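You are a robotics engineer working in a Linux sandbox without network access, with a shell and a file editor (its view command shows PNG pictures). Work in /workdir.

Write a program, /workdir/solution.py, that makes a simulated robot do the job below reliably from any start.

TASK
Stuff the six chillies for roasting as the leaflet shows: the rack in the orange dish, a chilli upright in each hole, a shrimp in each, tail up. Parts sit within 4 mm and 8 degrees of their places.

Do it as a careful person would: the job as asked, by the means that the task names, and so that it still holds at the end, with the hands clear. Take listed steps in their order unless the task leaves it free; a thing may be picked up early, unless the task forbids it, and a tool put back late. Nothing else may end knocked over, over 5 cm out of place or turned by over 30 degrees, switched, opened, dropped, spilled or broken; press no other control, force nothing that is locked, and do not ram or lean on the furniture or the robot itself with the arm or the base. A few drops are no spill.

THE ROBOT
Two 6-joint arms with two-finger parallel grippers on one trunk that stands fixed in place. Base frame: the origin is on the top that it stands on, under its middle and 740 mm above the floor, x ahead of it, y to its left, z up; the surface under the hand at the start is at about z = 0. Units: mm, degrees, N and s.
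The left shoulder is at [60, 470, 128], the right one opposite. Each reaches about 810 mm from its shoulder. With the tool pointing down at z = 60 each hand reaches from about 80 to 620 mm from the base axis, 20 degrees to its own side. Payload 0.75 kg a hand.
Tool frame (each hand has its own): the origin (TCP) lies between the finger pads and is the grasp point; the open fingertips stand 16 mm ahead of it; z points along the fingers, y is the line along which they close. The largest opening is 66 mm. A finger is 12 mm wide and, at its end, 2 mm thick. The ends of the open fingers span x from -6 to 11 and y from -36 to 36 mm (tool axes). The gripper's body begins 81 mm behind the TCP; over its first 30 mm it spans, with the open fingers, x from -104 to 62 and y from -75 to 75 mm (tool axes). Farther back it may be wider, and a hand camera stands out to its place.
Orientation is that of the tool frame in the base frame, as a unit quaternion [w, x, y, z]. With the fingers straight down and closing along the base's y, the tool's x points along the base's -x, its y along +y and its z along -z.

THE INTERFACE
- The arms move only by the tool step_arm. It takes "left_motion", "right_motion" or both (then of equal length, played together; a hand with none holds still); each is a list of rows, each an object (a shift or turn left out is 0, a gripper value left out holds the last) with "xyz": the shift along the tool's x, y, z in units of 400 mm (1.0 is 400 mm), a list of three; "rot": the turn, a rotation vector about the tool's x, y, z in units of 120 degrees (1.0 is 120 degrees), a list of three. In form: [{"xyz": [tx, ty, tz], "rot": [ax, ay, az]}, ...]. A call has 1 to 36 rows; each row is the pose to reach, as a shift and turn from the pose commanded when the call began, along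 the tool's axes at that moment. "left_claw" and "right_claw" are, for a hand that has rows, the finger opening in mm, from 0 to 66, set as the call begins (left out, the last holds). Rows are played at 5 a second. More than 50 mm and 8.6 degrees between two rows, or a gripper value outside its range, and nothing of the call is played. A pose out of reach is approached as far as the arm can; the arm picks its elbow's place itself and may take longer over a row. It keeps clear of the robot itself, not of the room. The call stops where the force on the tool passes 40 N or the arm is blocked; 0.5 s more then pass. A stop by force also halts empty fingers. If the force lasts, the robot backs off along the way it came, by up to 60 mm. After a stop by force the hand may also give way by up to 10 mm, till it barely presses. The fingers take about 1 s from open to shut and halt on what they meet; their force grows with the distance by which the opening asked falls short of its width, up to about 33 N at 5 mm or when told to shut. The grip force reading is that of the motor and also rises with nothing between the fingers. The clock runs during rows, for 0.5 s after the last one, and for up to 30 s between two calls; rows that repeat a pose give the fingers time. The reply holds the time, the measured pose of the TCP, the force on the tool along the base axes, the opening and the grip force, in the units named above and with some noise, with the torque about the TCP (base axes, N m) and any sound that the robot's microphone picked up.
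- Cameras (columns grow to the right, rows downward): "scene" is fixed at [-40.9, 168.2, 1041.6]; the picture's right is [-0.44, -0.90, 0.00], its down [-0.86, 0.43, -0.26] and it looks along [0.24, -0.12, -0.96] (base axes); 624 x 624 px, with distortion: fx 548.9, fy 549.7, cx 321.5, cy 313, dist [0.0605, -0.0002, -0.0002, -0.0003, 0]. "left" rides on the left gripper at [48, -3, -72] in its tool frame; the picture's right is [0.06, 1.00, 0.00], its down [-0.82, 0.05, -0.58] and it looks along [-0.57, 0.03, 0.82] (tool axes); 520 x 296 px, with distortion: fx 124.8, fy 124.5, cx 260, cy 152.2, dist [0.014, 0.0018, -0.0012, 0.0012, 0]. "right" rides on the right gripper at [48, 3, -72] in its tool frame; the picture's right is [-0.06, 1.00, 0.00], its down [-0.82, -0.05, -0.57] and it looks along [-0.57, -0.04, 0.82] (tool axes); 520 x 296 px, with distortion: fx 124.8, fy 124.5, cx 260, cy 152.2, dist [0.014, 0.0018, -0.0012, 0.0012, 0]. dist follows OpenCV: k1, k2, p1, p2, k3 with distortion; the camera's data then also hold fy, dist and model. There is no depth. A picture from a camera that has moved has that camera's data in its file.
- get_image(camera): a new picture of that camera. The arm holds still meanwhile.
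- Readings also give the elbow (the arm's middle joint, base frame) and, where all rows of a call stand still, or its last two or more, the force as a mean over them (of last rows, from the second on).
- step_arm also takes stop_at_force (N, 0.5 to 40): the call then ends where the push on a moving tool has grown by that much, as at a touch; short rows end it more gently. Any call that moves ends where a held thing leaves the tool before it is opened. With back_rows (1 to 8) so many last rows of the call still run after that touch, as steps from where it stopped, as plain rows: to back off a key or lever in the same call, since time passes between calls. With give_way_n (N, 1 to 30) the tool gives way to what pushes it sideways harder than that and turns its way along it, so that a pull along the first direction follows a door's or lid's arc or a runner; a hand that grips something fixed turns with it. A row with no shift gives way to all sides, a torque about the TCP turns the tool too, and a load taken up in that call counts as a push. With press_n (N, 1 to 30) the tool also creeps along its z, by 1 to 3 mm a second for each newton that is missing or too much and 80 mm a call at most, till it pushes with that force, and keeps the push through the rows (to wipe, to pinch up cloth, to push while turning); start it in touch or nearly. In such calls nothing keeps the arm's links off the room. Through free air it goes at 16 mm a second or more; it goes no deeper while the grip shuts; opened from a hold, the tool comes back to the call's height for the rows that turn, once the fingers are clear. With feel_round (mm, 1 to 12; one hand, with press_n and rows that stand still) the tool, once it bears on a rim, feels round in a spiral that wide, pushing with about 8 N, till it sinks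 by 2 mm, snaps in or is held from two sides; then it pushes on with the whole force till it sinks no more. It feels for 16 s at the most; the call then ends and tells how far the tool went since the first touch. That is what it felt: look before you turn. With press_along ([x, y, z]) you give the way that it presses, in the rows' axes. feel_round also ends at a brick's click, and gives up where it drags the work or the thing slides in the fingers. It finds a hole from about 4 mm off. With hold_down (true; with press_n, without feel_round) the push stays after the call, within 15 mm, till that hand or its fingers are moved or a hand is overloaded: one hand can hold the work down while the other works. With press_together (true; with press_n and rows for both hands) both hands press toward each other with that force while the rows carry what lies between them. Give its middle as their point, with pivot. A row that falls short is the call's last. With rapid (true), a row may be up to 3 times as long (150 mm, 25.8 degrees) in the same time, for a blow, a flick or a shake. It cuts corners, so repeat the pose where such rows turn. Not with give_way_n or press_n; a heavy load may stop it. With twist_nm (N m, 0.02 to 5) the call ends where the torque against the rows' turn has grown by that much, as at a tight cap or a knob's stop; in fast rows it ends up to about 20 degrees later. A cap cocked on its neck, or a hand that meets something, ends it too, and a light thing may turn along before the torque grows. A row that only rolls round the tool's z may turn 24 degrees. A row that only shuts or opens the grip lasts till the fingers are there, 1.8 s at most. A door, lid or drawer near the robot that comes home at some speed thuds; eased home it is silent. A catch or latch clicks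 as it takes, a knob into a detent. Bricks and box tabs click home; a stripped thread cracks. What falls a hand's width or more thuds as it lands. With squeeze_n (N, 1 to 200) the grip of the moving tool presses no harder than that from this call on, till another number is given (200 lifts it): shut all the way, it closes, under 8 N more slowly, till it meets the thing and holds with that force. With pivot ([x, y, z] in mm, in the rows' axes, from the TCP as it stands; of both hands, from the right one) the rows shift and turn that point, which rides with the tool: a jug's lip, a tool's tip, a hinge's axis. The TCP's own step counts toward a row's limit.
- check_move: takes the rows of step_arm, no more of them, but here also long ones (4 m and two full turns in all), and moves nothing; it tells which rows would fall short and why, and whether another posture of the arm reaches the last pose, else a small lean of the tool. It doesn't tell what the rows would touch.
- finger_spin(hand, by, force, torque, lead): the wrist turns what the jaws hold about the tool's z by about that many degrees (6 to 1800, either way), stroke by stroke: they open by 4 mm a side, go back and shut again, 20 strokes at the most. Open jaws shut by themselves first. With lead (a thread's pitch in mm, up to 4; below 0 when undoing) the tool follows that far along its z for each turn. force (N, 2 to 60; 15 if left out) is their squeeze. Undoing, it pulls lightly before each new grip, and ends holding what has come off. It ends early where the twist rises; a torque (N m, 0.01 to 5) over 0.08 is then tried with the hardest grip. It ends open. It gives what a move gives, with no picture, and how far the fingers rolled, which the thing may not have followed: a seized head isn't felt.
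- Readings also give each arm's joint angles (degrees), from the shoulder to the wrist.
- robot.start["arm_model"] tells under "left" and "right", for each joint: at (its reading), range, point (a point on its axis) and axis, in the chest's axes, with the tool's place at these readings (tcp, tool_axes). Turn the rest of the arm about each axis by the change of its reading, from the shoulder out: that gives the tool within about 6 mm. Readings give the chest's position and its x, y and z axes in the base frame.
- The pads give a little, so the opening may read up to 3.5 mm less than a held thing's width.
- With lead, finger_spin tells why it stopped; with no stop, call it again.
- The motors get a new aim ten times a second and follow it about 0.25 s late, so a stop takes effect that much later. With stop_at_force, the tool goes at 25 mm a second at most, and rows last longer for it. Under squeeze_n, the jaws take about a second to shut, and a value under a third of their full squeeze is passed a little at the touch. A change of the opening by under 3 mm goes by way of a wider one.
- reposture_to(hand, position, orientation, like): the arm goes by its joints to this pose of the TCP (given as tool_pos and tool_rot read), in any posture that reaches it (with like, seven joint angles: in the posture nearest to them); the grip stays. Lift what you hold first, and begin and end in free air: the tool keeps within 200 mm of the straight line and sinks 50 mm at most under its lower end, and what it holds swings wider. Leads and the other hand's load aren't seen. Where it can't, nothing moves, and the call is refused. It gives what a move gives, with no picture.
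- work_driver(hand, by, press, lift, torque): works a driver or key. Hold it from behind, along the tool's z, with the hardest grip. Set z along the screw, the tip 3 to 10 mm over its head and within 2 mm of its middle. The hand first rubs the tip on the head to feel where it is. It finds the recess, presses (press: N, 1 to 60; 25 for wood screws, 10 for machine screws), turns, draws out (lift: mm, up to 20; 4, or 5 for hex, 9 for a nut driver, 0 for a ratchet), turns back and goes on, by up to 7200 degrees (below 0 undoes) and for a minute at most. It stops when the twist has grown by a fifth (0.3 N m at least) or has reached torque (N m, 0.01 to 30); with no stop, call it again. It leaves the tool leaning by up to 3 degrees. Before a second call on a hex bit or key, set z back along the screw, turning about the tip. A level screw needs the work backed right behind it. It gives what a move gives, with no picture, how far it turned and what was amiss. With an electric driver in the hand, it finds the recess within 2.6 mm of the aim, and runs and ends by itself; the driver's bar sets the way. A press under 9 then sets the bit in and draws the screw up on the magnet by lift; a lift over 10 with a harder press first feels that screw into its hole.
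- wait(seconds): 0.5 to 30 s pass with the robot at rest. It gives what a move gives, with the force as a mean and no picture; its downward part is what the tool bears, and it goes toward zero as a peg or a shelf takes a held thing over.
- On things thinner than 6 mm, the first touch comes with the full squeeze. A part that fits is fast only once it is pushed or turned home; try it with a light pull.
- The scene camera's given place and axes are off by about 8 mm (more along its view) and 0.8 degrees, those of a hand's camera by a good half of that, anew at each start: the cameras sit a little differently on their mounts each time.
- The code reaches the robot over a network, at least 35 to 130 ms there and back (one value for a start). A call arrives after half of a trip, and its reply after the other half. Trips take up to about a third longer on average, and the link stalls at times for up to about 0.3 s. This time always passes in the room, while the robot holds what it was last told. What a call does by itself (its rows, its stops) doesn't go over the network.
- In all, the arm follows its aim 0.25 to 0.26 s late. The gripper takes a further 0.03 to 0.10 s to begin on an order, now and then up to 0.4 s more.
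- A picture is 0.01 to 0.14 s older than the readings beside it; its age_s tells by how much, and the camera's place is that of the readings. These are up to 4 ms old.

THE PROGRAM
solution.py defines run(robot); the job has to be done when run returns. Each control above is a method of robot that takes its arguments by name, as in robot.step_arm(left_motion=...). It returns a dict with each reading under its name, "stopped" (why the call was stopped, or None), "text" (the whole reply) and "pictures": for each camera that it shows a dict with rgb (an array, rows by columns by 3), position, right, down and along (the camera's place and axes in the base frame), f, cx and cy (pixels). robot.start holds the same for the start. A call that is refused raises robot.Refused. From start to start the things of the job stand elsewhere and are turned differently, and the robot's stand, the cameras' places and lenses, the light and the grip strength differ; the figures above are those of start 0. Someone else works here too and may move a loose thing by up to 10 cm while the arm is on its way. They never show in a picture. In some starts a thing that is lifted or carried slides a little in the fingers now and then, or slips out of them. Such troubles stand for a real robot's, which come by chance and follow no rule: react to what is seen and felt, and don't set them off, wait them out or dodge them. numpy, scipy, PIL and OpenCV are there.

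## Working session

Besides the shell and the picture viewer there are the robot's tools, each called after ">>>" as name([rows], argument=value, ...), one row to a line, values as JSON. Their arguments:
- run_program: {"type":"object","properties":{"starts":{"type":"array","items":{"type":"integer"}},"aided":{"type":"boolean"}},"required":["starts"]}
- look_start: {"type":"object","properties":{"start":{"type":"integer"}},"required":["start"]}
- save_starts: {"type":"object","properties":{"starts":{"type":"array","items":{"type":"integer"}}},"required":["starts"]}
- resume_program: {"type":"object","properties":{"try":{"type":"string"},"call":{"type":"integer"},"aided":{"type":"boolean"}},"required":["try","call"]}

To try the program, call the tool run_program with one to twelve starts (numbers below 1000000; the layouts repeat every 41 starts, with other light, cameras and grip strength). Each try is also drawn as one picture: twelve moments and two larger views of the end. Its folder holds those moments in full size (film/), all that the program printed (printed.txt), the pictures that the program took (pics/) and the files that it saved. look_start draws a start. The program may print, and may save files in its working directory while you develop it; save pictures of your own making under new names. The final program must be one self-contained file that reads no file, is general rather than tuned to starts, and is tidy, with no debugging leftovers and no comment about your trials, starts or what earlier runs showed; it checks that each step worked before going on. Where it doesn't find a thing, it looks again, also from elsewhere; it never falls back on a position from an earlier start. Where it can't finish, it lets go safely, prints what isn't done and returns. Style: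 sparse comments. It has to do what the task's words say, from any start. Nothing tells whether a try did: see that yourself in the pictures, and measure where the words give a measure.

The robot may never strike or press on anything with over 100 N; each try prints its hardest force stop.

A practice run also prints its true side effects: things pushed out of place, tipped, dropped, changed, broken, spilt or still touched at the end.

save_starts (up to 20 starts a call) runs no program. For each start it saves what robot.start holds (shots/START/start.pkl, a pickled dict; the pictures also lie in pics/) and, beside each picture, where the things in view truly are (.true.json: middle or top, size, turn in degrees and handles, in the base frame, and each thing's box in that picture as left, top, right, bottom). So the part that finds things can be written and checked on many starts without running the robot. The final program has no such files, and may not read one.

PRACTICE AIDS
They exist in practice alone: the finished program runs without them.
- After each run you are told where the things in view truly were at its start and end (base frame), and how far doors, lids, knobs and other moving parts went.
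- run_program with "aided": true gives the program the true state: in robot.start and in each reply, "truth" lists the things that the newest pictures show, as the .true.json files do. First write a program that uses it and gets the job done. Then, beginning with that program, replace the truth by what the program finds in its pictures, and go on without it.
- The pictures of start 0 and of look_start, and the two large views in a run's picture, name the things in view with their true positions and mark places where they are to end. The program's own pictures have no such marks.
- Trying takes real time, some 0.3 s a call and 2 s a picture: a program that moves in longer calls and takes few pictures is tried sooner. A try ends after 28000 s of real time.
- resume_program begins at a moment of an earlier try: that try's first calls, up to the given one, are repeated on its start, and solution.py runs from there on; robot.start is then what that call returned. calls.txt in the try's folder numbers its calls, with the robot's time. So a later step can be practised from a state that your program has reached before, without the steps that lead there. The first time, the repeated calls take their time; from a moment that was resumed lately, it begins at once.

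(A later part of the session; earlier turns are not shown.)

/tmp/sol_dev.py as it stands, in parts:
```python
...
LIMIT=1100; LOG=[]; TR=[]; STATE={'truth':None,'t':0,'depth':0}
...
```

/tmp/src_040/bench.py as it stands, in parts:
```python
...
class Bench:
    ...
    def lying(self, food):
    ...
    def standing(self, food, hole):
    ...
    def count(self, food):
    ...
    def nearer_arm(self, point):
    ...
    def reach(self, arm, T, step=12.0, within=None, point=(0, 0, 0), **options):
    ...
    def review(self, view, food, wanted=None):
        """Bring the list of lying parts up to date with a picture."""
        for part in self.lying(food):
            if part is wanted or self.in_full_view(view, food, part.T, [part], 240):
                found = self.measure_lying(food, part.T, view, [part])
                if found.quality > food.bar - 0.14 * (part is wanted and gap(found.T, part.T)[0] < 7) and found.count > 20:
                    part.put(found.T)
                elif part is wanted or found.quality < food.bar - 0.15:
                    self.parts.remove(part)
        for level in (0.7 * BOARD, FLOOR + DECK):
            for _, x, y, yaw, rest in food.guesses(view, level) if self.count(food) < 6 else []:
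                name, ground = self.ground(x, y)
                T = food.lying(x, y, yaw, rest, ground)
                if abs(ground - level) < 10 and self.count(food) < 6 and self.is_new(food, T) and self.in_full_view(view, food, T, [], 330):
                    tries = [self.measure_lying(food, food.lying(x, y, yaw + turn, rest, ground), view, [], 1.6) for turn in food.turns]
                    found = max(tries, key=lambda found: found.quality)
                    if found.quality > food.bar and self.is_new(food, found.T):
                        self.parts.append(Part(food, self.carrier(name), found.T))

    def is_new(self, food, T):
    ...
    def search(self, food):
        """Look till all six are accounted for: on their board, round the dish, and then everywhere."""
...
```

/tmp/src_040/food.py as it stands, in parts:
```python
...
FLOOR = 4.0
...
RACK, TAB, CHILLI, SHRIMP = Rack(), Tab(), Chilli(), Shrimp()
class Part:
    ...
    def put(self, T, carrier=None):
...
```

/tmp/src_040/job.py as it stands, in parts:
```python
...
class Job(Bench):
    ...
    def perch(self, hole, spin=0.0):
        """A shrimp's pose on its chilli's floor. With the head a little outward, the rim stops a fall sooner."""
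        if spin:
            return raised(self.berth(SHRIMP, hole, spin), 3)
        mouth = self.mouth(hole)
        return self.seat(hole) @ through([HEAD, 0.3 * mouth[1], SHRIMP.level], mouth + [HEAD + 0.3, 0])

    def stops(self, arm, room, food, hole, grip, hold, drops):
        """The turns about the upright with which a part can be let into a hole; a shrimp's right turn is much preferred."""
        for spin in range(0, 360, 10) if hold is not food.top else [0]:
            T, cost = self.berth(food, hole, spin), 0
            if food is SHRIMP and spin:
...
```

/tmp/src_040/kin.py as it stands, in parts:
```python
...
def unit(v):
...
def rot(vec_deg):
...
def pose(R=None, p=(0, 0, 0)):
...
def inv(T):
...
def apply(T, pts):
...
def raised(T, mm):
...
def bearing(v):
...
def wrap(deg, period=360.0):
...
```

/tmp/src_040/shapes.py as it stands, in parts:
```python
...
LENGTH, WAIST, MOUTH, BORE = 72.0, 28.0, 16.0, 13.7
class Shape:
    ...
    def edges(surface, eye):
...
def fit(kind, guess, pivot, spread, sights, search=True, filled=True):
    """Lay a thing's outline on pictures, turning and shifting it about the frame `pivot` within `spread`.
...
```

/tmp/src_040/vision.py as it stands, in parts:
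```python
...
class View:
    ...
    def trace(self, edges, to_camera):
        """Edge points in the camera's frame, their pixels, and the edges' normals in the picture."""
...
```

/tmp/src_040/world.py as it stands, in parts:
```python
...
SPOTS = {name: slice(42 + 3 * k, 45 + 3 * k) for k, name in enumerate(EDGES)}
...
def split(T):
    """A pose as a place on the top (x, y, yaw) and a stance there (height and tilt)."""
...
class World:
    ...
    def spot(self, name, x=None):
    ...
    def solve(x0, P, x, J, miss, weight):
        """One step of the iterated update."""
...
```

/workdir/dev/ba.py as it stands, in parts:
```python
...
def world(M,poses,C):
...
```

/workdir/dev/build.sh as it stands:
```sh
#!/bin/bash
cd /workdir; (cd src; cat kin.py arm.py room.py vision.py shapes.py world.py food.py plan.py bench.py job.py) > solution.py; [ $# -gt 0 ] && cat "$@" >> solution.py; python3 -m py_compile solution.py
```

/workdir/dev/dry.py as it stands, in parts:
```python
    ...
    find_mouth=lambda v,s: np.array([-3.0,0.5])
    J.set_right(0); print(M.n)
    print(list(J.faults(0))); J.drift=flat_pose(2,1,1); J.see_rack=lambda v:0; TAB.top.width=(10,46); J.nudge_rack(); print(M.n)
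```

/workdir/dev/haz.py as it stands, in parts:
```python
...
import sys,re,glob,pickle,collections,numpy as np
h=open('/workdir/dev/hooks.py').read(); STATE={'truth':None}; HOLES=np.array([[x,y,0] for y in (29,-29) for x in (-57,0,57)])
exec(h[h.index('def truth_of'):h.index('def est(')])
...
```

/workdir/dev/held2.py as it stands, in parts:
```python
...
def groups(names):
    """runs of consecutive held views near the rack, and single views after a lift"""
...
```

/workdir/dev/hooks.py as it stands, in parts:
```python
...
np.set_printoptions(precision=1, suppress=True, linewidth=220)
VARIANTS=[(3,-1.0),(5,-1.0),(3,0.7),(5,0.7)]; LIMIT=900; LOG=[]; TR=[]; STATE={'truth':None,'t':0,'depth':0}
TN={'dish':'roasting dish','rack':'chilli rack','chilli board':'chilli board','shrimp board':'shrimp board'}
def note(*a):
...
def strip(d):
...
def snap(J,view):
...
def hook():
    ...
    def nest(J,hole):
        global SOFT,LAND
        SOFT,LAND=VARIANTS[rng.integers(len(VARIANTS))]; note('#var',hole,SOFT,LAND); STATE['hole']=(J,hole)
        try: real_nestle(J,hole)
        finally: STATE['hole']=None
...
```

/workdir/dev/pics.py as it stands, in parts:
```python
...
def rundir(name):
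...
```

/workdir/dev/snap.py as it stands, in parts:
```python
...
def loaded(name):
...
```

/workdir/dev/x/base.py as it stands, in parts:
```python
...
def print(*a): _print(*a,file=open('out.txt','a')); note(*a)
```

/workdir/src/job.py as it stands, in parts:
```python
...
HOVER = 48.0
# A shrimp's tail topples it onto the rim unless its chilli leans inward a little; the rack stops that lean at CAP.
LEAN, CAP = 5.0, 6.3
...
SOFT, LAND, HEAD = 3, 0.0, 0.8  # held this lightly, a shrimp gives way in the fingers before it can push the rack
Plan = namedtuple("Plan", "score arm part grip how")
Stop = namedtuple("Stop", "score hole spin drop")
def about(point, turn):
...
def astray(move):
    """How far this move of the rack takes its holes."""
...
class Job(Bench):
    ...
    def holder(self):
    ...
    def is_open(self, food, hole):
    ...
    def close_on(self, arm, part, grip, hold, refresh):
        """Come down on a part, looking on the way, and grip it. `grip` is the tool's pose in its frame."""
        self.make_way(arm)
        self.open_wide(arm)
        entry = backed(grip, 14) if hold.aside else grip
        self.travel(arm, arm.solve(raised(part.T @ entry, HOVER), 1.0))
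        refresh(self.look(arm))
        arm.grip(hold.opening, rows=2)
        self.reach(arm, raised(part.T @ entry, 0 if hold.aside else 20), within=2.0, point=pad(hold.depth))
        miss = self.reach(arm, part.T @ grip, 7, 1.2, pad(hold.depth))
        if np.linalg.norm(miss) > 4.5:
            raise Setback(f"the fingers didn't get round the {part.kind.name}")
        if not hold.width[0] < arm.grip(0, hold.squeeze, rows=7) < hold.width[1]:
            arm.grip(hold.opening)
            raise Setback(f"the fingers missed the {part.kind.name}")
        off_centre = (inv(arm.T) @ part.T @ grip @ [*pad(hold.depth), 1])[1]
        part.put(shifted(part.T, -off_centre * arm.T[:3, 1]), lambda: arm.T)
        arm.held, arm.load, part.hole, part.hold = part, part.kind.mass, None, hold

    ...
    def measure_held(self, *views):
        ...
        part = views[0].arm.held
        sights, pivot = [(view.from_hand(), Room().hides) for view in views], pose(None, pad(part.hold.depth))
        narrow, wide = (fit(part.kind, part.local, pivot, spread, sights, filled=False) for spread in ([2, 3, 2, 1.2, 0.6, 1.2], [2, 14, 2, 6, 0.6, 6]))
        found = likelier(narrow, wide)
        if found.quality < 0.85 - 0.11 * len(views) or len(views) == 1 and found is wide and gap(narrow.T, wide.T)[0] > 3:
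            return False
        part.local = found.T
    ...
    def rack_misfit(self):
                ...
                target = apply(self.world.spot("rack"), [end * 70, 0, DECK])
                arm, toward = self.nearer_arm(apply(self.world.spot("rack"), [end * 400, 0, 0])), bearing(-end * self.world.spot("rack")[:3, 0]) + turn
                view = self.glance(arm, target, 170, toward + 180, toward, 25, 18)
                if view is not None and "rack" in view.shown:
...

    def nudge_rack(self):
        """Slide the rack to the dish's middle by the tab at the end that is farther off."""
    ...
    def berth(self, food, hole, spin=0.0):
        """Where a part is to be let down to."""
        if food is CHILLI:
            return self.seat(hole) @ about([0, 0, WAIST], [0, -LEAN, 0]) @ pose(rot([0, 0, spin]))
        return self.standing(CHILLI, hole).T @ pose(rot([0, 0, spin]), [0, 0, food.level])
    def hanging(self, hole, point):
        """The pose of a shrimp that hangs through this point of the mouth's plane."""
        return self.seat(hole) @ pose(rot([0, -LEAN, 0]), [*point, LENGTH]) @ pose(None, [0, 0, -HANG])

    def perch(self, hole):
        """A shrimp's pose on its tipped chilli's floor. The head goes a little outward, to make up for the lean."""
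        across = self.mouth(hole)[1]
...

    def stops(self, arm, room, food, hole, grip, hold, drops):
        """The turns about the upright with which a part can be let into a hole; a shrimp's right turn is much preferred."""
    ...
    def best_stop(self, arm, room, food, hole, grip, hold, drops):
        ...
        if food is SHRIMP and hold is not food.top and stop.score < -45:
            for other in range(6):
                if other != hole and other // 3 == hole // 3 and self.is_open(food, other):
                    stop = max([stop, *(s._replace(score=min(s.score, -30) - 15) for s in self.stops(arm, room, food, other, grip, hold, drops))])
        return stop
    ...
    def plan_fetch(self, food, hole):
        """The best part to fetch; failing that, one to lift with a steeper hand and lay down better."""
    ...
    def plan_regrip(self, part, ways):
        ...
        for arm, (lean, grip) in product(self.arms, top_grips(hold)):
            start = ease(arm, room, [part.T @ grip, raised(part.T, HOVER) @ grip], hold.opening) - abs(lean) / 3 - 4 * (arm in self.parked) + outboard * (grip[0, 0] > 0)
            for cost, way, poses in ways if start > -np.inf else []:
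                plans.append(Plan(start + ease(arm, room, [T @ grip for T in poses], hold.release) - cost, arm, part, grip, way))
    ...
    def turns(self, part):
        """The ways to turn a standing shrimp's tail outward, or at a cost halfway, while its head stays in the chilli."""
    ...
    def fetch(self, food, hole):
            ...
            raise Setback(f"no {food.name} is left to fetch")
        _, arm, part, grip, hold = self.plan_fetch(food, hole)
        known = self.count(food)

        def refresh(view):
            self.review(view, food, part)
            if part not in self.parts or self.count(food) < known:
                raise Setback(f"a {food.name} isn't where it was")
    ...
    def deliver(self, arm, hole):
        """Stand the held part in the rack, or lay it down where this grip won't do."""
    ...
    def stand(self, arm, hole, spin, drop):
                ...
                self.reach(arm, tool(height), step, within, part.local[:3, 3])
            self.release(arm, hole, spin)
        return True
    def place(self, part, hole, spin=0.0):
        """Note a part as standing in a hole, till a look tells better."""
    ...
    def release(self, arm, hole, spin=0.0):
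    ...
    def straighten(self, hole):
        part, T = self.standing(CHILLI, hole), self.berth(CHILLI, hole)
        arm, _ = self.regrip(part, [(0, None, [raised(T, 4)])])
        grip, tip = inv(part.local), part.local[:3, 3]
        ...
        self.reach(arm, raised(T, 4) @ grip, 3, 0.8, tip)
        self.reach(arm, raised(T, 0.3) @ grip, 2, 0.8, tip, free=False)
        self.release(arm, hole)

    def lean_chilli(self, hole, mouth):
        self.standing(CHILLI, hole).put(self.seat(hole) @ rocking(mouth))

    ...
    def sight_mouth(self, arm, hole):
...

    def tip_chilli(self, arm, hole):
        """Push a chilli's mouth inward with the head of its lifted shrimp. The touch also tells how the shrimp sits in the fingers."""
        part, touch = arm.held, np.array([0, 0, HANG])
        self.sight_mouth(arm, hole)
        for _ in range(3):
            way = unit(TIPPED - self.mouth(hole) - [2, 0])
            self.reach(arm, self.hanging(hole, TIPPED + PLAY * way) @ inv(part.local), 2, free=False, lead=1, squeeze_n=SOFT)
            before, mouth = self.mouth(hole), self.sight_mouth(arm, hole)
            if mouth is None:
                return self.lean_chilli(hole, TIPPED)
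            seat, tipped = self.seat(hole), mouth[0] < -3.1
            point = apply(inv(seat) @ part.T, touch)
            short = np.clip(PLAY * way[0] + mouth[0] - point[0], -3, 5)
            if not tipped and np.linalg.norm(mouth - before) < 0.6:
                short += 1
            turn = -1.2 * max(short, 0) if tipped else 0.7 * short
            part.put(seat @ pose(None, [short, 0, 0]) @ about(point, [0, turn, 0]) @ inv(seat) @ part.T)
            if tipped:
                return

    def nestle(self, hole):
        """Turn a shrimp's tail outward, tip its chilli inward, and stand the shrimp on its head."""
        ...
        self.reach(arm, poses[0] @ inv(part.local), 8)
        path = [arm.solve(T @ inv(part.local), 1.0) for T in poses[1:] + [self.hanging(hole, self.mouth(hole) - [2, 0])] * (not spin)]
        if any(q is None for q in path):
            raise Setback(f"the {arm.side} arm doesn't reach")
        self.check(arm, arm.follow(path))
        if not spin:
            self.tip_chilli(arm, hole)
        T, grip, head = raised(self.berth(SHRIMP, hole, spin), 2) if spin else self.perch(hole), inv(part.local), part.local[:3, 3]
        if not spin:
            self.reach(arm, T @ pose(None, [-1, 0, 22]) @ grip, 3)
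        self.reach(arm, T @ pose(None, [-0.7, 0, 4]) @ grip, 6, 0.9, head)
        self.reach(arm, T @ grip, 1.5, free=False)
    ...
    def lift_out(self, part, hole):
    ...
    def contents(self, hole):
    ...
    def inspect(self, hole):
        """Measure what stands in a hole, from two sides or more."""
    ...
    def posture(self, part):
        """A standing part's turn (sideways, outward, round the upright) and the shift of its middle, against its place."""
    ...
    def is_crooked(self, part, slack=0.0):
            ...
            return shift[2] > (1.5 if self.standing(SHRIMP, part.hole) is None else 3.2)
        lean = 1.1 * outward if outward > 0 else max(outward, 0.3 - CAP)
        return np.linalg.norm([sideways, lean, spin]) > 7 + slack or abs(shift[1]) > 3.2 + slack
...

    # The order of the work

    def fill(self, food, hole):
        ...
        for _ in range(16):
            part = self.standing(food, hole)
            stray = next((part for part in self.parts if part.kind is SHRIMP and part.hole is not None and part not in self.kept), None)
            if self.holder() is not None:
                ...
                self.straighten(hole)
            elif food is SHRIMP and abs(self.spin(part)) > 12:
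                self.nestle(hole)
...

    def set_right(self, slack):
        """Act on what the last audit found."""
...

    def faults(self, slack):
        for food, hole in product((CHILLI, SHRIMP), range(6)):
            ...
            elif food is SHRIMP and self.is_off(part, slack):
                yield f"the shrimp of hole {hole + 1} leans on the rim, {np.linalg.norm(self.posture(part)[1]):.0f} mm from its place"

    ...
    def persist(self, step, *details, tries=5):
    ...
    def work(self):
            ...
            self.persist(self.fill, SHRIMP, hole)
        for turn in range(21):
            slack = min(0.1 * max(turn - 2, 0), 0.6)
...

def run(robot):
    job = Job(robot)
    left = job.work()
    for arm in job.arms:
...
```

```bash
cd /workdir; cat > dev/nr.py <<'E'
import sys,re,glob,numpy as np
np.set_printoptions(precision=2,suppress=True)
A=[];B=[]
for pat in sys.argv[1:]:
  for f in sorted(glob.glob(f'runs/{pat}*/trace.txt')):
    first=False; lastat=None
    for l in open(f):
        if '#' not in l: continue
        l=re.sub(r' +',' ',l)
        if '#var' in l: first=True; h=int(l.split()[3])
        m=re.search(r'R\S+ (\d+)/(\d+)/(\S+) (\S+?),(\S+?),(\S+).*lean \[ ?(\S+) +(\S+) +\S+ ?\] mid \[ ?(\S+) +(\S+) +(\S+?) ?\] head \[ ?(\S+) +(\S+) +(\S+?) ?\]',l)
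        if m:
            c,t,sp,o,sd,dz,lx,ly,mx,my,mz,hx,hy,hz=map(float,m.groups()); sd*=-1 if h<3 else 1
            e=[(o+0.558*t)-hx,t+ly,o+0.33*t-(hx+0.227*ly),sd-my,dz-mz,h>=3,sp]
            if '#tip' in l and first: A.append(e); first=False
            if '#at' in l: lastat=e+[hx,hz,sd,my]
        if '#rel' in l and lastat is not None:
            m=re.search(r'R\S+ (\d+)/(\d+)/(\S+) (\S+?),(\S+?),(\S+)',l); B.append(lastat+[float(m[5])*(-1 if h<3 else 1),float(m[4])]); lastat=None
A=np.array(A);B=np.array(B)
print('first: head err, lean err(+ = more inward), touch err, side err, z err');print(A.mean(0),A.std(0))
print('lean on touch',np.polyfit(A[:,2],A[:,1],1),np.corrcoef(A[:,2],A[:,1])[0,1],'head on touch',np.polyfit(A[:,2],A[:,0],1))
print('last',B.mean(0),B.std(0))
S=B[B[:,-1]<2.5]; print('side after on side before',np.polyfit(S[:,9],S[:,11],1),S[:,9].std(),S[:,11].std(),'believed',S[:,10].std(), np.corrcoef(S[:,[3,9,10,11]].T))
E
python dev/nr.py 041; sed -n 1,200p src/shapes.py | grep -n "def find_mouth" -A32; grep -n "def find_mouth" -A36 src/vision.py
```

```text
first: head err, lean err(+ = more inward), touch err, side err, z err
[-0.05 -0.85  0.14 -0.09 -0.65  0.37  0.12] [1.21 1.47 1.2  1.43 0.93 0.48 3.75]
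lean on touch [-0.14 -0.83] -0.11829761436854183 head on touch [ 0.97 -0.18]
last [ 0.03 -0.95  0.24  0.11 -0.62  0.37  0.35  0.75  0.48 -0.02 -0.13 -0.12
  1.14] [0.98 1.51 0.89 1.51 0.93 0.48 3.77 0.67 0.67 1.66 0.7  2.54 3.75]
side after on side before [ 0.8  -0.25] 1.4476648820849596 2.3787998793014995 believed 0.6590283896117495 [[1.   0.89 0.03 0.22]
 [0.89 1.   0.48 0.49]
 [0.03 0.48 1.   0.64]
 [0.22 0.49 0.64 1.  ]]
66:def find_mouth(view, seat):
67-    """Where a seated chilli's mouth lies in its seat's frame, by the bright ring of the cut; None if there is no such ring."""
68-    x, y = stencil_grid(8, 0.25)
69-    mouths, ways = np.c_[x.ravel(), y.ravel()], circle([0, 0, 0], 1, 40)[:, 0, :2]
70-
71-    def ring(radius):
72-        z = LENGTH - mouths @ ways.T * radius / (LENGTH - WAIST)
73-        return sample(view.lemon, view.pixels(apply(seat, np.dstack([mouths[:, None] + radius * ways, z]))))
74-
75-    inner, middle, outer = (ring((BORE + MOUTH) / 2 + mm) for mm in (-2.45, 0, 2.45))
76-    score = np.sqrt(np.maximum(middle - inner, 0) * np.maximum(middle - outer, 0)).mean(axis=1)
77-    return np.average(mouths, 0, np.maximum(score - 0.9 * score.max(), 0)) if score.max() > 2 else None
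78-
79-
80-def walled_in(eye, pts):
81-    """Which points in a chilli's frame don't show through its mouth."""
82-    depth = LENGTH - pts[:, 2:]
83-    passing = pts + (eye - pts) * depth / (eye[2] - pts[:, 2:])
84-    return (depth[:, 0] > 0) & (np.hypot(passing[:, 0], passing[:, 1]) > BORE - 2.5)
85-
86-
87-class Curl(Shape):
88-    root, tip = 26, 1.1
89-
90-    def __init__(self, straight=36.0, bend=24.3):
91-        s = np.linspace(0.9, 93.1, 33)
92-        a = np.clip((s - straight) / bend, 0, np.pi / 2)
93-        rest = s - straight - a * bend
94-        x, z = bend * (1 - np.cos(a)) + rest * np.sin(a), straight + bend * np.sin(a) + rest * np.cos(a)
95-        knots, s, body = (0, 5, 14, 25, 37, 50, 62, 73, 82, 94), np.linspace(0, 94, 33), (6, 7.9, 8.6, 8.6, 8.2, 7, 5.7)
96-        super().__init__(x, z, np.interp(s, knots, [*body, 3.9, 3.2, 2]), np.interp(s, knots, [*body, 4.2, 5.3, 6]))
97-
98-    def outline(self, eye):
```

```bash
cd /workdir; cat > dev/haz3.py <<'E'
import sys,re,glob,numpy as np,collections
R=[]
for f in sorted(glob.glob('runs/03[6-9]*/trace.txt')+glob.glob('runs/04*/trace.txt')):
    st={}
    for l in open(f):
        l=re.sub(r' +',' ',l.strip()); w=l.split(' ')
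        if len(w)<3 or not w[1].endswith('s'): continue
        try: t=float(w[1][:-1])
        except: continue
        if w[2] in('nestle','straighten') or w[2]=='#var': st.pop(int(w[3]),None)
        if w[2]=='nudge_rack': st={}
        cur={}
        if w[2]=='#rel':
            m=re.search(r'(\d+)/(\d+)/(\S+) (\S+?),(\S+?),(\S+)',l)
            if m: st[int(w[3])]=(t,*map(float,m.groups()))
        if w[2]=='#aud':
            for h,s in enumerate(l.split('|')):
                m=re.search(r'(\d+)/(\d+)/(\S+) (\S+?),(\S+?),(\S+)',s)
                if not m: continue
                n=(t,*map(float,m.groups()))
                if h in st and st[h][4]<3.5 and st[h][6]>=-0.5 and abs(st[h][5])<4: R.append((st[h][1],st[h][4],t-st[h][0],n[4]-st[h][4],n[4]>3.8,np.linalg.norm(n[4:])>4))
                st[h]=n
R=np.array(R)
for name,col,edges in(('tilt',0,[-.5,2.5,3.5,4.5,5.5,9]),('out',1,[-9,-2.5,-1.5,-.5,.5,1.5,3.5])):
  for a,b in zip(edges,edges[1:]):
    S=R[(R[:,col]>a)&(R[:,col]<=b)]
    print(name,a,b,len(S),' '.join(f"[{lo}-{hi}s: {int(S[(S[:,2]>lo)&(S[:,2]<=hi),4].sum())}/{((S[:,2]>lo)&(S[:,2]<=hi)).sum()}]" for lo,hi in((0,50),(50,100),(100,170),(170,999))),'drift/100s',(100*S[S[:,4]==0,3].sum()/S[S[:,4]==0,2].sum()).round(2))
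E
python dev/haz3.py
```

```text
tilt -0.5 2.5 14 [0-50s: 0/1] [50-100s: 5/5] [100-170s: 5/5] [170-999s: 0/3] drift/100s 0.37
tilt 2.5 3.5 33 [0-50s: 0/2] [50-100s: 3/9] [100-170s: 15/17] [170-999s: 5/5] drift/100s 1.19
tilt 3.5 4.5 43 [0-50s: 1/6] [50-100s: 5/14] [100-170s: 11/19] [170-999s: 3/4] drift/100s 0.76
tilt 4.5 5.5 50 [0-50s: 0/11] [50-100s: 2/20] [100-170s: 4/14] [170-999s: 1/5] drift/100s 0.69
tilt 5.5 9 40 [0-50s: 0/15] [50-100s: 0/13] [100-170s: 1/8] [170-999s: 1/4] drift/100s 0.31
out -9 -2.5 27 [0-50s: 0/10] [50-100s: 0/7] [100-170s: 1/5] [170-999s: 0/5] drift/100s 0.32
out -2.5 -1.5 30 [0-50s: 0/9] [50-100s: 1/7] [100-170s: 4/11] [170-999s: 2/3] drift/100s 0.52
out -1.5 -0.5 14 [0-50s: 1/4] [50-100s: 0/3] [100-170s: 3/5] [170-999s: 1/2] drift/100s 1.13
out -0.5 0.5 29 [0-50s: 0/6] [50-100s: 2/10] [100-170s: 5/11] [170-999s: 1/2] drift/100s 1.14
out 0.5 1.5 31 [0-50s: 0/2] [50-100s: 3/16] [100-170s: 4/10] [170-999s: 3/3] drift/100s 0.51
out 1.5 3.5 49 [0-50s: 0/4] [50-100s: 9/18] [100-170s: 19/21] [170-999s: 3/6] drift/100s 0.34
```

```bash
cd /workdir; export OMP_NUM_THREADS=1; cat > dev/trk.py <<'E'
import sys,pickle,re,numpy as np
exec(open('/workdir/dev/snap.py').read())
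for n in sys.argv[1:]:
    S=loaded(n)[1]; o=[]
    for l in open(rundir(n)+'/trace.txt'):
        w=l.split()
        if len(w)>3 and w[2] in('#aud','#misfit'):
            k=max(j for j in S if j<=int(w[0])); x=S[k]['x']; d=x[SPOTS['rack']]-x[SPOTS['dish']]
            o.append(f"{w[2][1]} {w[3]+' '+w[4] if w[2]=='#misfit' else w[3]}"+(f" ({d[0]:.1f},{d[1]:.1f},{wrap(d[2],180):.1f})" if w[2]=='#aud' else ''))
    print(n,' | '.join(o))
E
python dev/trk.py 041_68 041_69 041_70 040_66 040_67 039_63 039_64 039_65; sed -n 95,125p src/shapes.py; awk 'length>150{print FILENAME": "FNR" "length}' src/*.py
```

```text
041_68 m 1.96 R2,-1,-1 | m 1.93 R1,-1,0 | m 0.78 R0,1,0 | m 0.44 R0,1,0 | a R0,1,0 (0.2,-0.3,0.1) | a R0,1,0 (0.5,-0.1,0.2) | a R0,1,0 (0.6,-0.2,0.1) | m 0.12 R0,1,0 | a R0,1,0 (-0.0,-0.1,0.0)
041_69 m 3.27 R-3,0,1 | m 0.30 R0,0,0 | m 1.04 R0,-1,1 | m 2.03 R0,-2,1 | m 0.48 R0,0,0 | a R0,0,0 (0.2,0.4,0.1) | a R2,-1,0 (2.0,-0.9,-0.1) | a R3,-2,0 (2.8,-1.9,-0.5) | m 2.05 R3,0,0 | a R3,0,0 (2.0,0.1,-0.0)
041_70 m 1.83 R1,-2,0 | m 1.85 R1,-2,0 | m 0.36 R0,0,0 | m 2.19 R1,-2,1 | m 0.75 R0,1,1 | a R0,1,1 (-0.2,0.2,0.4) | a R0,1,1 (0.3,0.1,0.4) | a R0,1,1 (0.3,0.1,0.4) | m 0.60 R0,1,1 | a R0,1,1 (-0.2,0.1,0.4) | a R0,1,1 (0.0,-0.1,0.4) | a R0,1,1 (0.0,-0.1,0.4) | m 0.95 R0,1,1 | a R0,1,1 (0.1,0.6,0.4)
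040_66 m 3.96 R2,0,2 | m 0.89 R0,-1,0 | m 0.85 R-1,-1,0 | m 0.67 R-1,-1,0 | a R-1,-1,0 (-0.7,-0.0,0.0) | a R0,-1,0 (-0.5,0.2,-0.0) | a R0,-1,0 (-0.1,0.1,-0.1) | m 0.47 R0,-1,0 | a R0,-1,0 (0.2,-0.2,-0.2) | a R0,-2,-1 (0.9,-0.7,-0.3)
040_67 m 1.70 R1,1,0 | m 2.33 R1,2,0 | m 1.12 R-1,1,1 | m 1.21 R0,2,1 | a R0,2,1 (0.2,0.6,0.6) | a R1,1,1 (1.3,0.2,0.7) | a R0,1,2 (0.6,-0.5,1.1) | m 2.04 R0,1,2 | a R0,1,2 (0.7,-0.5,1.1) | a R0,1,2 (0.8,-0.3,1.1) | a R1,2,2 (1.7,0.1,1.3)
039_63 m 0.71 R-1,0,0 | m 0.82 R-1,0,0 | m 0.70 R-1,0,0 | a R-1,0,0 (0.6,0.2,0.1) | m 1.04 R-1,1,0 | a R-1,1,0 (0.0,0.7,-0.3) | m 1.34 R-1,1,0 | a R-1,1,0 (-0.1,0.9,-0.4) | m 4.11 R-1,3,-1 | m 0.43 R0,0,0 | a R0,0,0 (0.0,0.2,-0.2) | m 0.53 R0,0,0 | a R0,0,0 (-0.4,0.2,-0.1) | m 0.42 R0,0,0 | a R0,0,0 (-0.4,-0.0,-0.1) | m 1.35 R0,1,0 | a R0,1,0 (-0.4,1.1,-0.2) | m 1.16 R0,1,0 | a R0,1,0 (-0.3,0.8,-0.3) | m 0.97 R0,1,0 | a R0,1,0 (-0.0,0.5,-0.4) | m 0.96 R0,1,0 | a R0,1,0 (-0.1,0.3,-0.6) | m 1.17 R0,1,0 | a R0,1,0 (0.1,0.6,-0.5) | m 1.44 R0,1,0 | a R0,1,0 (-0.1,1.4,-0.1)
039_64 m 1.22 R-1,1,0 | m 3.42 R-2,2,1 | m 0.91 R0,0,0 | m 0.68 R0,0,0 | a R0,0,0 (0.5,0.1,0.2) | m 2.49 R2,-1,0 | m 1.00 R0,1,0 | a R0,1,0 (-0.1,0.6,0.5) | m 1.64 R-1,1,1 | a R-1,1,1 (-0.4,0.6,0.8) | m 1.17 R0,1,1 | a R0,1,1 (0.0,0.4,0.8) | m 1.31 R0,1,1 | a R0,1,1 (-0.0,0.7,0.8) | m 1.39 R0,1,1 | a R0,1,1 (-0.1,0.7,0.8) | m 1.23 R0,1,0 | a R0,1,0 (0.3,0.6,0.5) | m 1.14 R-1,1,0 | a R-1,1,0 (-0.5,0.7,0.2) | m 1.20 R-1,1,0 | a R-1,1,0 (-0.8,0.8,0.0) | m 0.76 R0,1,-1 | a R0,1,-1 (-0.4,0.0,-0.3)
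039_65 m 1.05 R-1,-1,0 | m 1.63 R-1,-2,0 | m 0.39 R0,1,0 | m 1.33 R-1,0,0 | a R-1,0,0 (-0.9,0.6,0.2) | m 0.73 R-1,1,0 | a R-1,1,0 (-0.6,0.3,-0.0) | m 0.86 R-1,0,0 | a R-1,0,0 (-0.3,0.4,-0.3) | m 0.49 R0,0,0 | a R0,0,0 (-0.1,0.3,-0.2) | m 0.89 R0,0,0 | a R0,0,0 (-0.4,0.4,-0.3) | m 0.98 R0,0,0 | a R0,0,0 (-0.1,0.6,-0.4) | m 1.06 R0,0,0 | a R0,0,0 (-0.6,0.5,-0.3) | m 1.28 R0,0,0 | a R0,0,0 (-0.9,0.4,-0.2) | m 1.18 R0,0,0 | a R0,0,0 (-1.0,0.2,-0.1) | m 2.55 R-2,2,-1 | a R-2,2,-1 (-1.7,1.3,-0.4) | m 2.73 R-2,2,-1 | a R-2,2,-1 (-1.4,1.6,-0.6) | m 3.24 R-2,1,-1 | m 1.93 R1,2,1 | a R1,2,1 (0.8,0.6,0.8)
        knots, s, body = (0, 5, 14, 25, 37, 50, 62, 73, 82, 94), np.linspace(0, 94, 33), (6, 7.9, 8.6, 8.6, 8.2, 7, 5.7)
        super().__init__(x, z, np.interp(s, knots, [*body, 3.9, 3.2, 2]), np.interp(s, knots, [*body, 4.2, 5.3, 6]))

    def outline(self, eye):
        """Edges as points and directions, and which of them border the red tail."""
        (flanks, rings), head = self.flanks(eye), self.end(0, 8, eye)
        sight, ahead = unit(eye - self.centres[self.root]), self.along[-1]
        edges, red = self.edges(np.vstack([flanks, head]), eye), np.r_[rings > self.root, np.zeros(len(head), bool)]
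        if abs(sight @ ahead) < 0.85:
            across = unit(np.cross(sight, ahead))
            band = self.ring(self.root, 16)
            band = band[band[:, 1] @ unit(sight - (sight @ ahead) * ahead) > 0.5]
            band = np.stack([band[:, 0] - 1.2 * ahead, np.cross(ahead, band[:, 1])], 1)
            fan = np.array([[self.centres[-1] + self.tip * ahead + [0, y, 0], [0, np.sign(across[1]), 0] if abs(across[1]) > 0.4 else across] for y in np.linspace(-4, 4, 6)])
            edges, red = np.vstack([edges, band, fan]), np.r_[red, np.ones(len(band) + len(fan), bool)]
        seen = ~shaded(eye, edges[:, 0], np.c_[self.centres, self.radii - 1.5][:self.root - 2], both_ways=True)
        return edges[seen], red[seen]


Fit = namedtuple("Fit", "T count quality")


def fit(kind, guess, pivot, spread, sights, search=True, filled=True):
    """Lay a thing's outline on pictures, turning and shifting it about the frame `pivot` within `spread`.

    `sights` pairs each view with a test for hidden points; `filled` also counts the colour inside the outline."""
    colour = kind.colour if filled else None
    spread, local, z = np.asarray(spread, float), inv(pivot) @ guess, np.zeros(6)

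    def traces(z):
        T = pivot @ twist(z * spread) @ local
src/job.py: 84 152
src/job.py: 220 151
src/job.py: 363 169
src/shapes.py: 108 174
```

```bash
cd /workdir; cat > dev/conf.py <<'E'
import sys,re,glob,numpy as np
R=[]
for pat in sys.argv[1:]:
  for f in sorted(glob.glob(f'runs/{pat}*/trace.txt')):
    for l in open(f):
        l=re.sub(r' +',' ',l.strip())
        if '#aud' in l: A=l.split('#aud')[1].split(' ',2)[2].split('|')
        if '#est' in l:
            for a,e in zip(A,l.split('#est')[1].split('|')):
                m=re.search(r'(\d+)/(\d+)/(\S+) (\S+?),(\S+?),(\S+)',a); n=re.search(r'(\S+)/(\S+)/(\S+) (\S+?),(\S+?),(\S+) r',e)
                if m and n and float(m[4])<3.5 and abs(float(m[5]))<5:
                    R.append([*map(float,m.groups()),*map(float,n.groups())])
                    bad=e.strip()[-1] in '*o'
                    if ('X' in a)!=bad and len(sys.argv)<4: print(f[5:16],a.strip()[:24].ljust(24),e.strip())
R=np.array(R); d=R[:,6:]-R[:,:6]*[1,-1,1,1,1,1]; print(len(R),d.mean(0).round(2),d.std(0).round(2))
E
python dev/conf.py 040 041
```

```text
040_start66 6/6/0 -2.5,1,2           6/-7/2 -1.7,3,3 r4 h2.2*o
040_start66 2/2/-1 -0.1,3,0          2/-1/0 -0.6,4,1 r2 h0.2*
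040_start66 6/5/1 -2.5,2,2 8s        5/-6/2 -2.1,3,2 r3 h1.5o
040_start67 5/5/0 -1.8,-3,2 X        4/-6/1 -0.9,-2,2 r2 h2.3
040_start67 6/6/0 -2.4,-2,2          6/-7/2 -2.0,-1,2 r4 h1.8*
041_start69 3/2/-1 -0.0,-3,1         2/-2/0 0.7,-4,1 r3 h1.8*o
041_start69 7/6/4 -2.7,1,2           6/-6/4 -2.6,1,2 r4 h1.0*
041_start70 6/6/0 -2.0,1,2           5/-6/1 -3.0,1,2 r1 h0.2o
041_start70 6/6/0 -3.0,0,2           5/-5/-1 -3.3,1,2 r2 h-0.4o
67 [-0.84  0.27  0.19  0.14  0.04  0.36] [0.72 2.63 0.97 0.71 0.8  0.48]
```

```bash
cd /workdir; cp -r src /tmp/src_041; cat > /tmp/ed.py <<'E'
def load(p):
    global s,path; path=p; s=open(p).read()
def save(): open(path,'w').write(s)
def cut(a,z,b):
    global s
    i=s.index(a); j=s.index(z,i); s=s[:i]+b+s[j:]
def rep(a,b):
    global s
    assert s.count(a)==1,(s.count(a),a); s=s.replace(a,b)
load('src/job.py')
cut("# A shrimp's tail topples","Plan = namedtuple",'''LEAN = 6.0  # a shrimp's tail topples it onto the rim unless its chilli leans inward, which the rack allows this far
TIPPED = np.array([-4.5, 0])  # where that leaves the mouth
HANG, PLAY = 13.0, 5.4  # a shrimp that hangs this deep in a mouth has this much room all round
SOFT = 5  # held this lightly, a shrimp gives way in the fingers before it can push the rack
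''')
rep("about([0, 0, WAIST], [0, -LEAN, 0])","about([0, 0, WAIST], [0, 1 - LEAN, 0])")
rep("pose(rot([0, -LEAN, 0]), [*point, LENGTH])","pose(rot([0, 1 - LEAN, 0]), [*point, LENGTH])")
cut('''        """A shrimp's pose on its tipped''',"    def stops(",'''        """A shrimp's pose just over its tipped chilli's floor. The head is set so as to make up for the lean."""
        across = np.clip(self.mouth(hole)[1], -2, 2)
        return self.seat(hole) @ pose(rot([-1.3 * across, -LEAN, 0]), [0.8, -0.65 * across, SHRIMP.level + 0.7])

''')
cut("    def tip_chilli(","    def nestle(",'''    def tip_chilli(self, arm, hole):
        """Push a chilli's mouth inward with the head of its lifted shrimp. The touch also tells how the shrimp sits in the fingers."""
        part = arm.held
        self.sight_mouth(arm, hole)
        aim = TIPPED + PLAY * unit(TIPPED - self.mouth(hole) - [4, 0])
        for _ in range(3):
            self.reach(arm, self.hanging(hole, aim - [0.9, 0]) @ inv(part.local), 2, free=False, lead=1, squeeze_n=SOFT)
            mouth, seat = self.sight_mouth(arm, hole), self.seat(hole)
            if mouth is None:
                return self.lean_chilli(hole, TIPPED)
            touch = apply(inv(seat) @ part.T, [0, 0, HANG])
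            if mouth[0] < -3.9 and abs(mouth[1]) < 1.3:
                break
            aim = touch[:2] + (TIPPED - mouth) * [1, 0.8] + [0.9 * (mouth[0] < -3.9), 0]
        short = np.clip(mouth[0] - PLAY - touch[0], -2, 6)
        part.put(seat @ pose(None, [0.85 * short, 0, 0]) @ about(touch, [0, 0.6 - 1.2 * max(short, 0), 0]) @ inv(seat) @ part.T)

''')
cut("        T, grip, head = raised(self.berth(SHRIMP, hole, spin), 2) if spin","        self.reach(arm, T @ pose(None, [-0.7","@@")
cut("        if not spin:\n            self.tip_chilli(arm, hole)\n@@","        self.release(arm, hole, spin)",'''        if spin:
            T = raised(self.berth(SHRIMP, hole, spin), 2)
        else:
            self.tip_chilli(arm, hole)
            T = self.perch(hole)
            self.reach(arm, T @ pose(None, [-1, 0, 22]) @ inv(part.local), 3)
        self.reach(arm, T @ pose(None, [-0.7, 0, 4]) @ inv(part.local), 6, 0.9, part.local[:3, 3])
        self.reach(arm, T @ inv(part.local), 1.5, free=False)
''')
rep('''        path = [arm.solve(T @ inv(part.local), 1.0) for T in poses[1:] + [self.hanging(hole, self.mouth(hole) - [2, 0])] * (not spin)]
''','''        poses = poses[1:] if spin else [*poses[1:], self.hanging(hole, self.mouth(hole) - [2, 0])]
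        path = [arm.solve(T @ inv(part.local), 1.0) for T in poses]
''')
rep('''self.is_open(food, other):
                    stop''','''self.is_open(food, other) and not self.is_crooked(self.standing(CHILLI, other)):
                    stop''')
rep('''            for other in range(6):
                if other != hole and other // 3 == hole // 3 and self.is_open''','''            for other in set(range(hole // 3 * 3, hole // 3 * 3 + 3)) - {hole}:
                if self.is_open''')
rep('''        _, arm, part, grip, hold = self.plan_fetch(food, hole)
''','''        try:
            _, arm, part, grip, hold = self.plan_fetch(food, hole)
        except Setback:
            self.parts = [part for part in self.parts if part not in self.lying(food)]
            raise
''')
rep('''        part, T = self.standing(CHILLI, hole), self.berth(CHILLI, hole)
        arm, _''','''        part, shrimp, T = self.standing(CHILLI, hole), self.standing(SHRIMP, hole), self.berth(CHILLI, hole)
        spin = shrimp and self.spin(shrimp)
        arm, _''')
rep('''2, 0.8, tip, free=False)
        self.release(arm, hole)
''','''2, 0.8, tip, free=False)
        self.release(arm, hole)
        if shrimp:
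            self.place(shrimp, hole, spin)
''')
cut("        lean = 1.1 * outward","    # The order of the work",'''        lean = 1.1 * outward if outward > 0 else max(outward, -LEAN)
        return np.linalg.norm([0.9 * sideways, lean, spin]) > 7.2 + slack or abs(shift[1]) > 3.2 + slack

    def is_off(self, shrimp, slack=0.0):
        """Whether a shrimp is too far from its place, or about to topple. Standing, it can't be over 1.8 mm too high."""
        shift = np.minimum(self.posture(shrimp)[1], [np.inf, np.inf, 1.8])
        return np.linalg.norm(shift) > 3.5 + slack or self.mouth(shrimp.hole)[0] > -1.5

''')
cut("            part = self.standing(food, hole)\n            stray","            elif food is SHRIMP and abs(",'''            part, chilli = self.standing(food, hole), self.standing(CHILLI, hole)
            stray = next((part for part in self.parts if part.kind is SHRIMP and part.hole is not None and part not in self.kept), None)
            if self.holder() is not None:
                self.deliver(self.holder(), hole)
            elif self.unchecked:
                self.inspect(min(self.unchecked))
            elif food is SHRIMP and chilli is None:
                return
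            elif chilli is not None and self.is_crooked(chilli):
                self.straighten(hole)
            elif part is None and food is SHRIMP and stray:
                self.lift_out(stray, hole)
            elif part is None:
                self.fetch(food, hole)
''')
cut("    def set_right(","    def faults(",'''    def set_right(self, slack, exacting):
        """Act on what the last audit found; False if there is nothing to act on."""
        amiss = [(CHILLI, hole) for hole in range(6) if self.is_open(CHILLI, hole) or self.is_crooked(self.standing(CHILLI, hole))]
        amiss += [(SHRIMP, hole) for hole in range(6) if self.standing(SHRIMP, hole) is None]
        for food, hole in amiss:
            self.persist(self.fill, food, hole, tries=2)
        for hole in (0, 2, 1, 3, 5, 4):
            shrimp = self.standing(SHRIMP, hole)
            if len(self.contents(hole)) == 2 and (self.is_crooked(shrimp, slack) or exacting and self.is_off(shrimp, slack)):
                amiss.append((SHRIMP, hole))
                self.persist(self.nestle, hole, tries=1)
                if self.holder() is not None:
                    self.persist(self.fill, SHRIMP, hole, tries=2)
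        return bool(amiss)

''')
rep('''f"the shrimp of hole {hole + 1} leans on the rim, {np.linalg.norm(self.posture(part)[1]):.0f} mm from its place"''','''f"the shrimp of hole {hole + 1} doesn't stand firm, and is {np.linalg.norm(self.posture(part)[1]):.0f} mm from its place"''')
cut("        for turn in range(21):","\n\ndef run(",'''        self.persist(self.seat_rack, 1.6, tries=2)
        return self.finish()

    def finish(self, rounds=13):
        """Measure and set right by turns. The last rounds leave alone a shrimp that is merely a little off."""
        for turn in range(rounds + 1):
            slack = np.clip(0.1 * (turn - 1), 0, 0.4)
            checked = self.persist(self.audit, tries=3)
            if self.rack_drift() > 2.8 + slack:
                self.persist(self.seat_rack, 2.4 + slack, tries=2)
                checked = self.persist(self.audit, tries=3)
            left = list(self.faults(slack))
            if not checked:
                left.append("the holes aren't all checked")
            if self.rack_drift() > 4:
                left.append("the rack isn't in the middle of the dish")
            if not left or turn == rounds or not self.set_right(slack, turn < rounds - 2):
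                return left
''')
rep('''    def nudge_rack(self):''','''    def rack_drift(self):
        """How far the rack is from where the dish was last seen."""
        return astray(inv(raised(self.world.spot("dish"), FLOOR)) @ self.world.spot("rack"))

    def nudge_rack(self):''')
rep('''        narrow, wide = (fit(part.kind, part.local, pivot, spread, sights, filled=False) for spread in ([2, 3, 2, 1.2, 0.6, 1.2], [2, 14, 2, 6, 0.6, 6]))
''','''        narrow, wide = (fit(part.kind, part.local, pivot, spread, sights, filled=False)
                        for spread in ([2, 3, 2, 1.2, 0.6, 1.2], [2, 14, 2, 6, 0.6, 6]))
''')
rep('''                arm, toward = self.nearer_arm(apply(self.world.spot("rack"), [end * 400, 0, 0])), bearing(-end * self.world.spot("rack")[:3, 0]) + turn
''','''                arm = self.nearer_arm(apply(self.world.spot("rack"), [end * 400, 0, 0]))
                toward = bearing(-end * self.world.spot("rack")[:3, 0]) + turn
''')
rep(''' hold.opening) - abs(lean) / 3 - 4 * (arm in self.parked) + outboard * (grip[0, 0] > 0)
''',''' hold.opening)
            start += outboard * (grip[0, 0] > 0) - abs(lean) / 3 - 4 * (arm in self.parked)
''')
save()
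load('src/bench.py')
rep("if found.quality > food.bar and self.is_new(food, found.T):","if found.quality > food.bar and found.count > 25 and self.is_new(food, found.T):")
save()
load('src/shapes.py')
rep('''            fan = np.array([[self.centres[-1] + self.tip * ahead + [0, y, 0], [0, np.sign(across[1]), 0] if abs(across[1]) > 0.4 else across] for y in np.linspace(-4, 4, 6)])
''','''            way = [0, np.sign(across[1]), 0] if abs(across[1]) > 0.4 else across
            fan = np.array([[self.centres[-1] + self.tip * ahead + [0, y, 0], way] for y in np.linspace(-4, 4, 6)])
''')
save()
E
python /tmp/ed.py && dev/build.sh && grep -n "def put_into" -A16 src/world.py; grep -n "def spot" -A6 src/world.py; grep -n "    def nestle" -A24 src/job.py; grep -h "review" runs/04*/trace.txt runs/039*/trace.txt | grep -o 'n[0-9]*,q0\.[7-9][0-9]' | sed 's/,.*//;s/n//' | sort -n | awk '{a[int($1/10)]++}END{for(k in a)print k*10,a[k]}' | sort -n
```

```text
241:    def put_into(self, name, other, T):
242-        """Note that a thing now stands at T, in or on another."""
243-        link = np.eye(len(self.x))
244-        link[SPOTS[name]] = link[SPOTS[other]]
245-        self.P = link @ self.P @ link.T
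246-        self.x[SPOTS[name]], self.stance[name] = split(T)
247-        self.known.add(name)
74:    def spot(self, name, x=None):
75-        return flat_pose(*(self.x if x is None else x)[SPOTS[name]]) @ self.stance[name]
76-
77-    def keep(self, x, P):
78-        self.x, self.P = x, P
79-        for arm in self.arms:
80-            arm.error = x[ARMS[arm.side]].copy()
517:    def nestle(self, hole):
518-        """Turn a shrimp's tail outward, tip its chilli inward, and stand the shrimp on its head."""
519-        part = self.standing(SHRIMP, hole)
520-        arm, (poses, spin) = self.regrip(part, list(self.turns(part)))
521-        self.reach(arm, poses[0] @ inv(part.local), 8)
522-        poses = poses[1:] if spin else [*poses[1:], self.hanging(hole, self.mouth(hole) - [2, 0])]
523-        path = [arm.solve(T @ inv(part.local), 1.0) for T in poses]
524-        if any(q is None for q in path):
525-            raise Setback(f"the {arm.side} arm doesn't reach")
526-        self.check(arm, arm.follow(path))
527-        if spin:
528-            T = raised(self.berth(SHRIMP, hole, spin), 2)
529-        else:
530-            self.tip_chilli(arm, hole)
531-            T = self.perch(hole)
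532-            self.reach(arm, T @ pose(None, [-1, 0, 22]) @ inv(part.local), 3)
533-        self.reach(arm, T @ pose(None, [-0.7, 0, 4]) @ inv(part.local), 6, 0.9, part.local[:3, 3])
534-        self.reach(arm, T @ inv(part.local), 1.5, free=False)
535-        self.release(arm, hole, spin)
536-
537-    def lift_out(self, part, hole):
538-        T = self.berth(SHRIMP, hole)
539-        arm, _ = self.regrip(part, [(0, None, [raised(T, HOVER), T])])
540-        self.reach(arm, raised(arm.T, HOVER))
541-
10 1
30 4
40 22
50 12
60 117
70 153
80 21
90 6
100 16
110 8
120 6
140 8
150 41
160 89
170 6
180 12
```

```bash
cd /workdir; export OMP_NUM_THREADS=1; python - <<'E'
s=open('dev/hooks.py').read()
s=s.replace("VARIANTS=[(3,-1.0),(5,-1.0),(3,0.7),(5,0.7)]; LIMIT=900;","LIMIT=1000;")
s=s.replace("        global SOFT,LAND\n        SOFT,LAND=VARIANTS[rng.integers(len(VARIANTS))]; note('#var',hole,SOFT,LAND);","        note('#var',hole,SOFT,0.7);")
open('dev/hooks.py','w').write(s)
s=open('dev/dry.py').read()
s=s.replace("J.set_right(0); print(M.n)","print(J.set_right(0,True),J.rack_drift()); print(M.n); CHILLI.top.width=(10,46); J.straighten(1); print(M.n,J.unchecked); J.audit=lambda:0; print(J.finish(3),M.n)")
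open('dev/dry.py','w').write(s)
E
dev/build.sh; timeout 200 python dev/dry.py 037_53 2>&1 | tail -20; dev/build.sh dev/hooks.py
```

```text
0 [0.28 0.22] [ 0.  40.   4.   0.   6.   0.1 69. ] [-1.5  2.5 -0.1] [ 5.  -0.4 -0.3]
1 [0.36 0.15] [ 3.  40.   4.   2.   3.   0.3 69. ] [-2.1  2.2  2.6] [ 2.4  0.1 -0.2]
2 [0.17 0.13] [ 1.  40.   9.  13.   3.8 -6.7 68. ] [-2.6  7.7 13.2] [ 3.4  7.1 -2.1]
3 [0.32 0.1 ] [ 0.  40.   3.   0.   5.  -0.2 69. ] [-1.4  2.5 -0.4] [ 5.4 -0.1 -0.2]
4 [0.34 0.18] [ 1.  40.  10.   2.   5.  -0.2 67. ] [-0.4  8.5  1.5] [ 5.8  0.6 -2.5]
5 [0.26 0.09] [ 2.  40.   8.   0.   7.1 -2.1 67. ] [-0.5  7.4 -0.3] [ 6.3 -1.3 -2. ]
True 1.2472108620656812
79
90 {0, 1, 2, 3, 4, 5}
[] 106
[]
115
```

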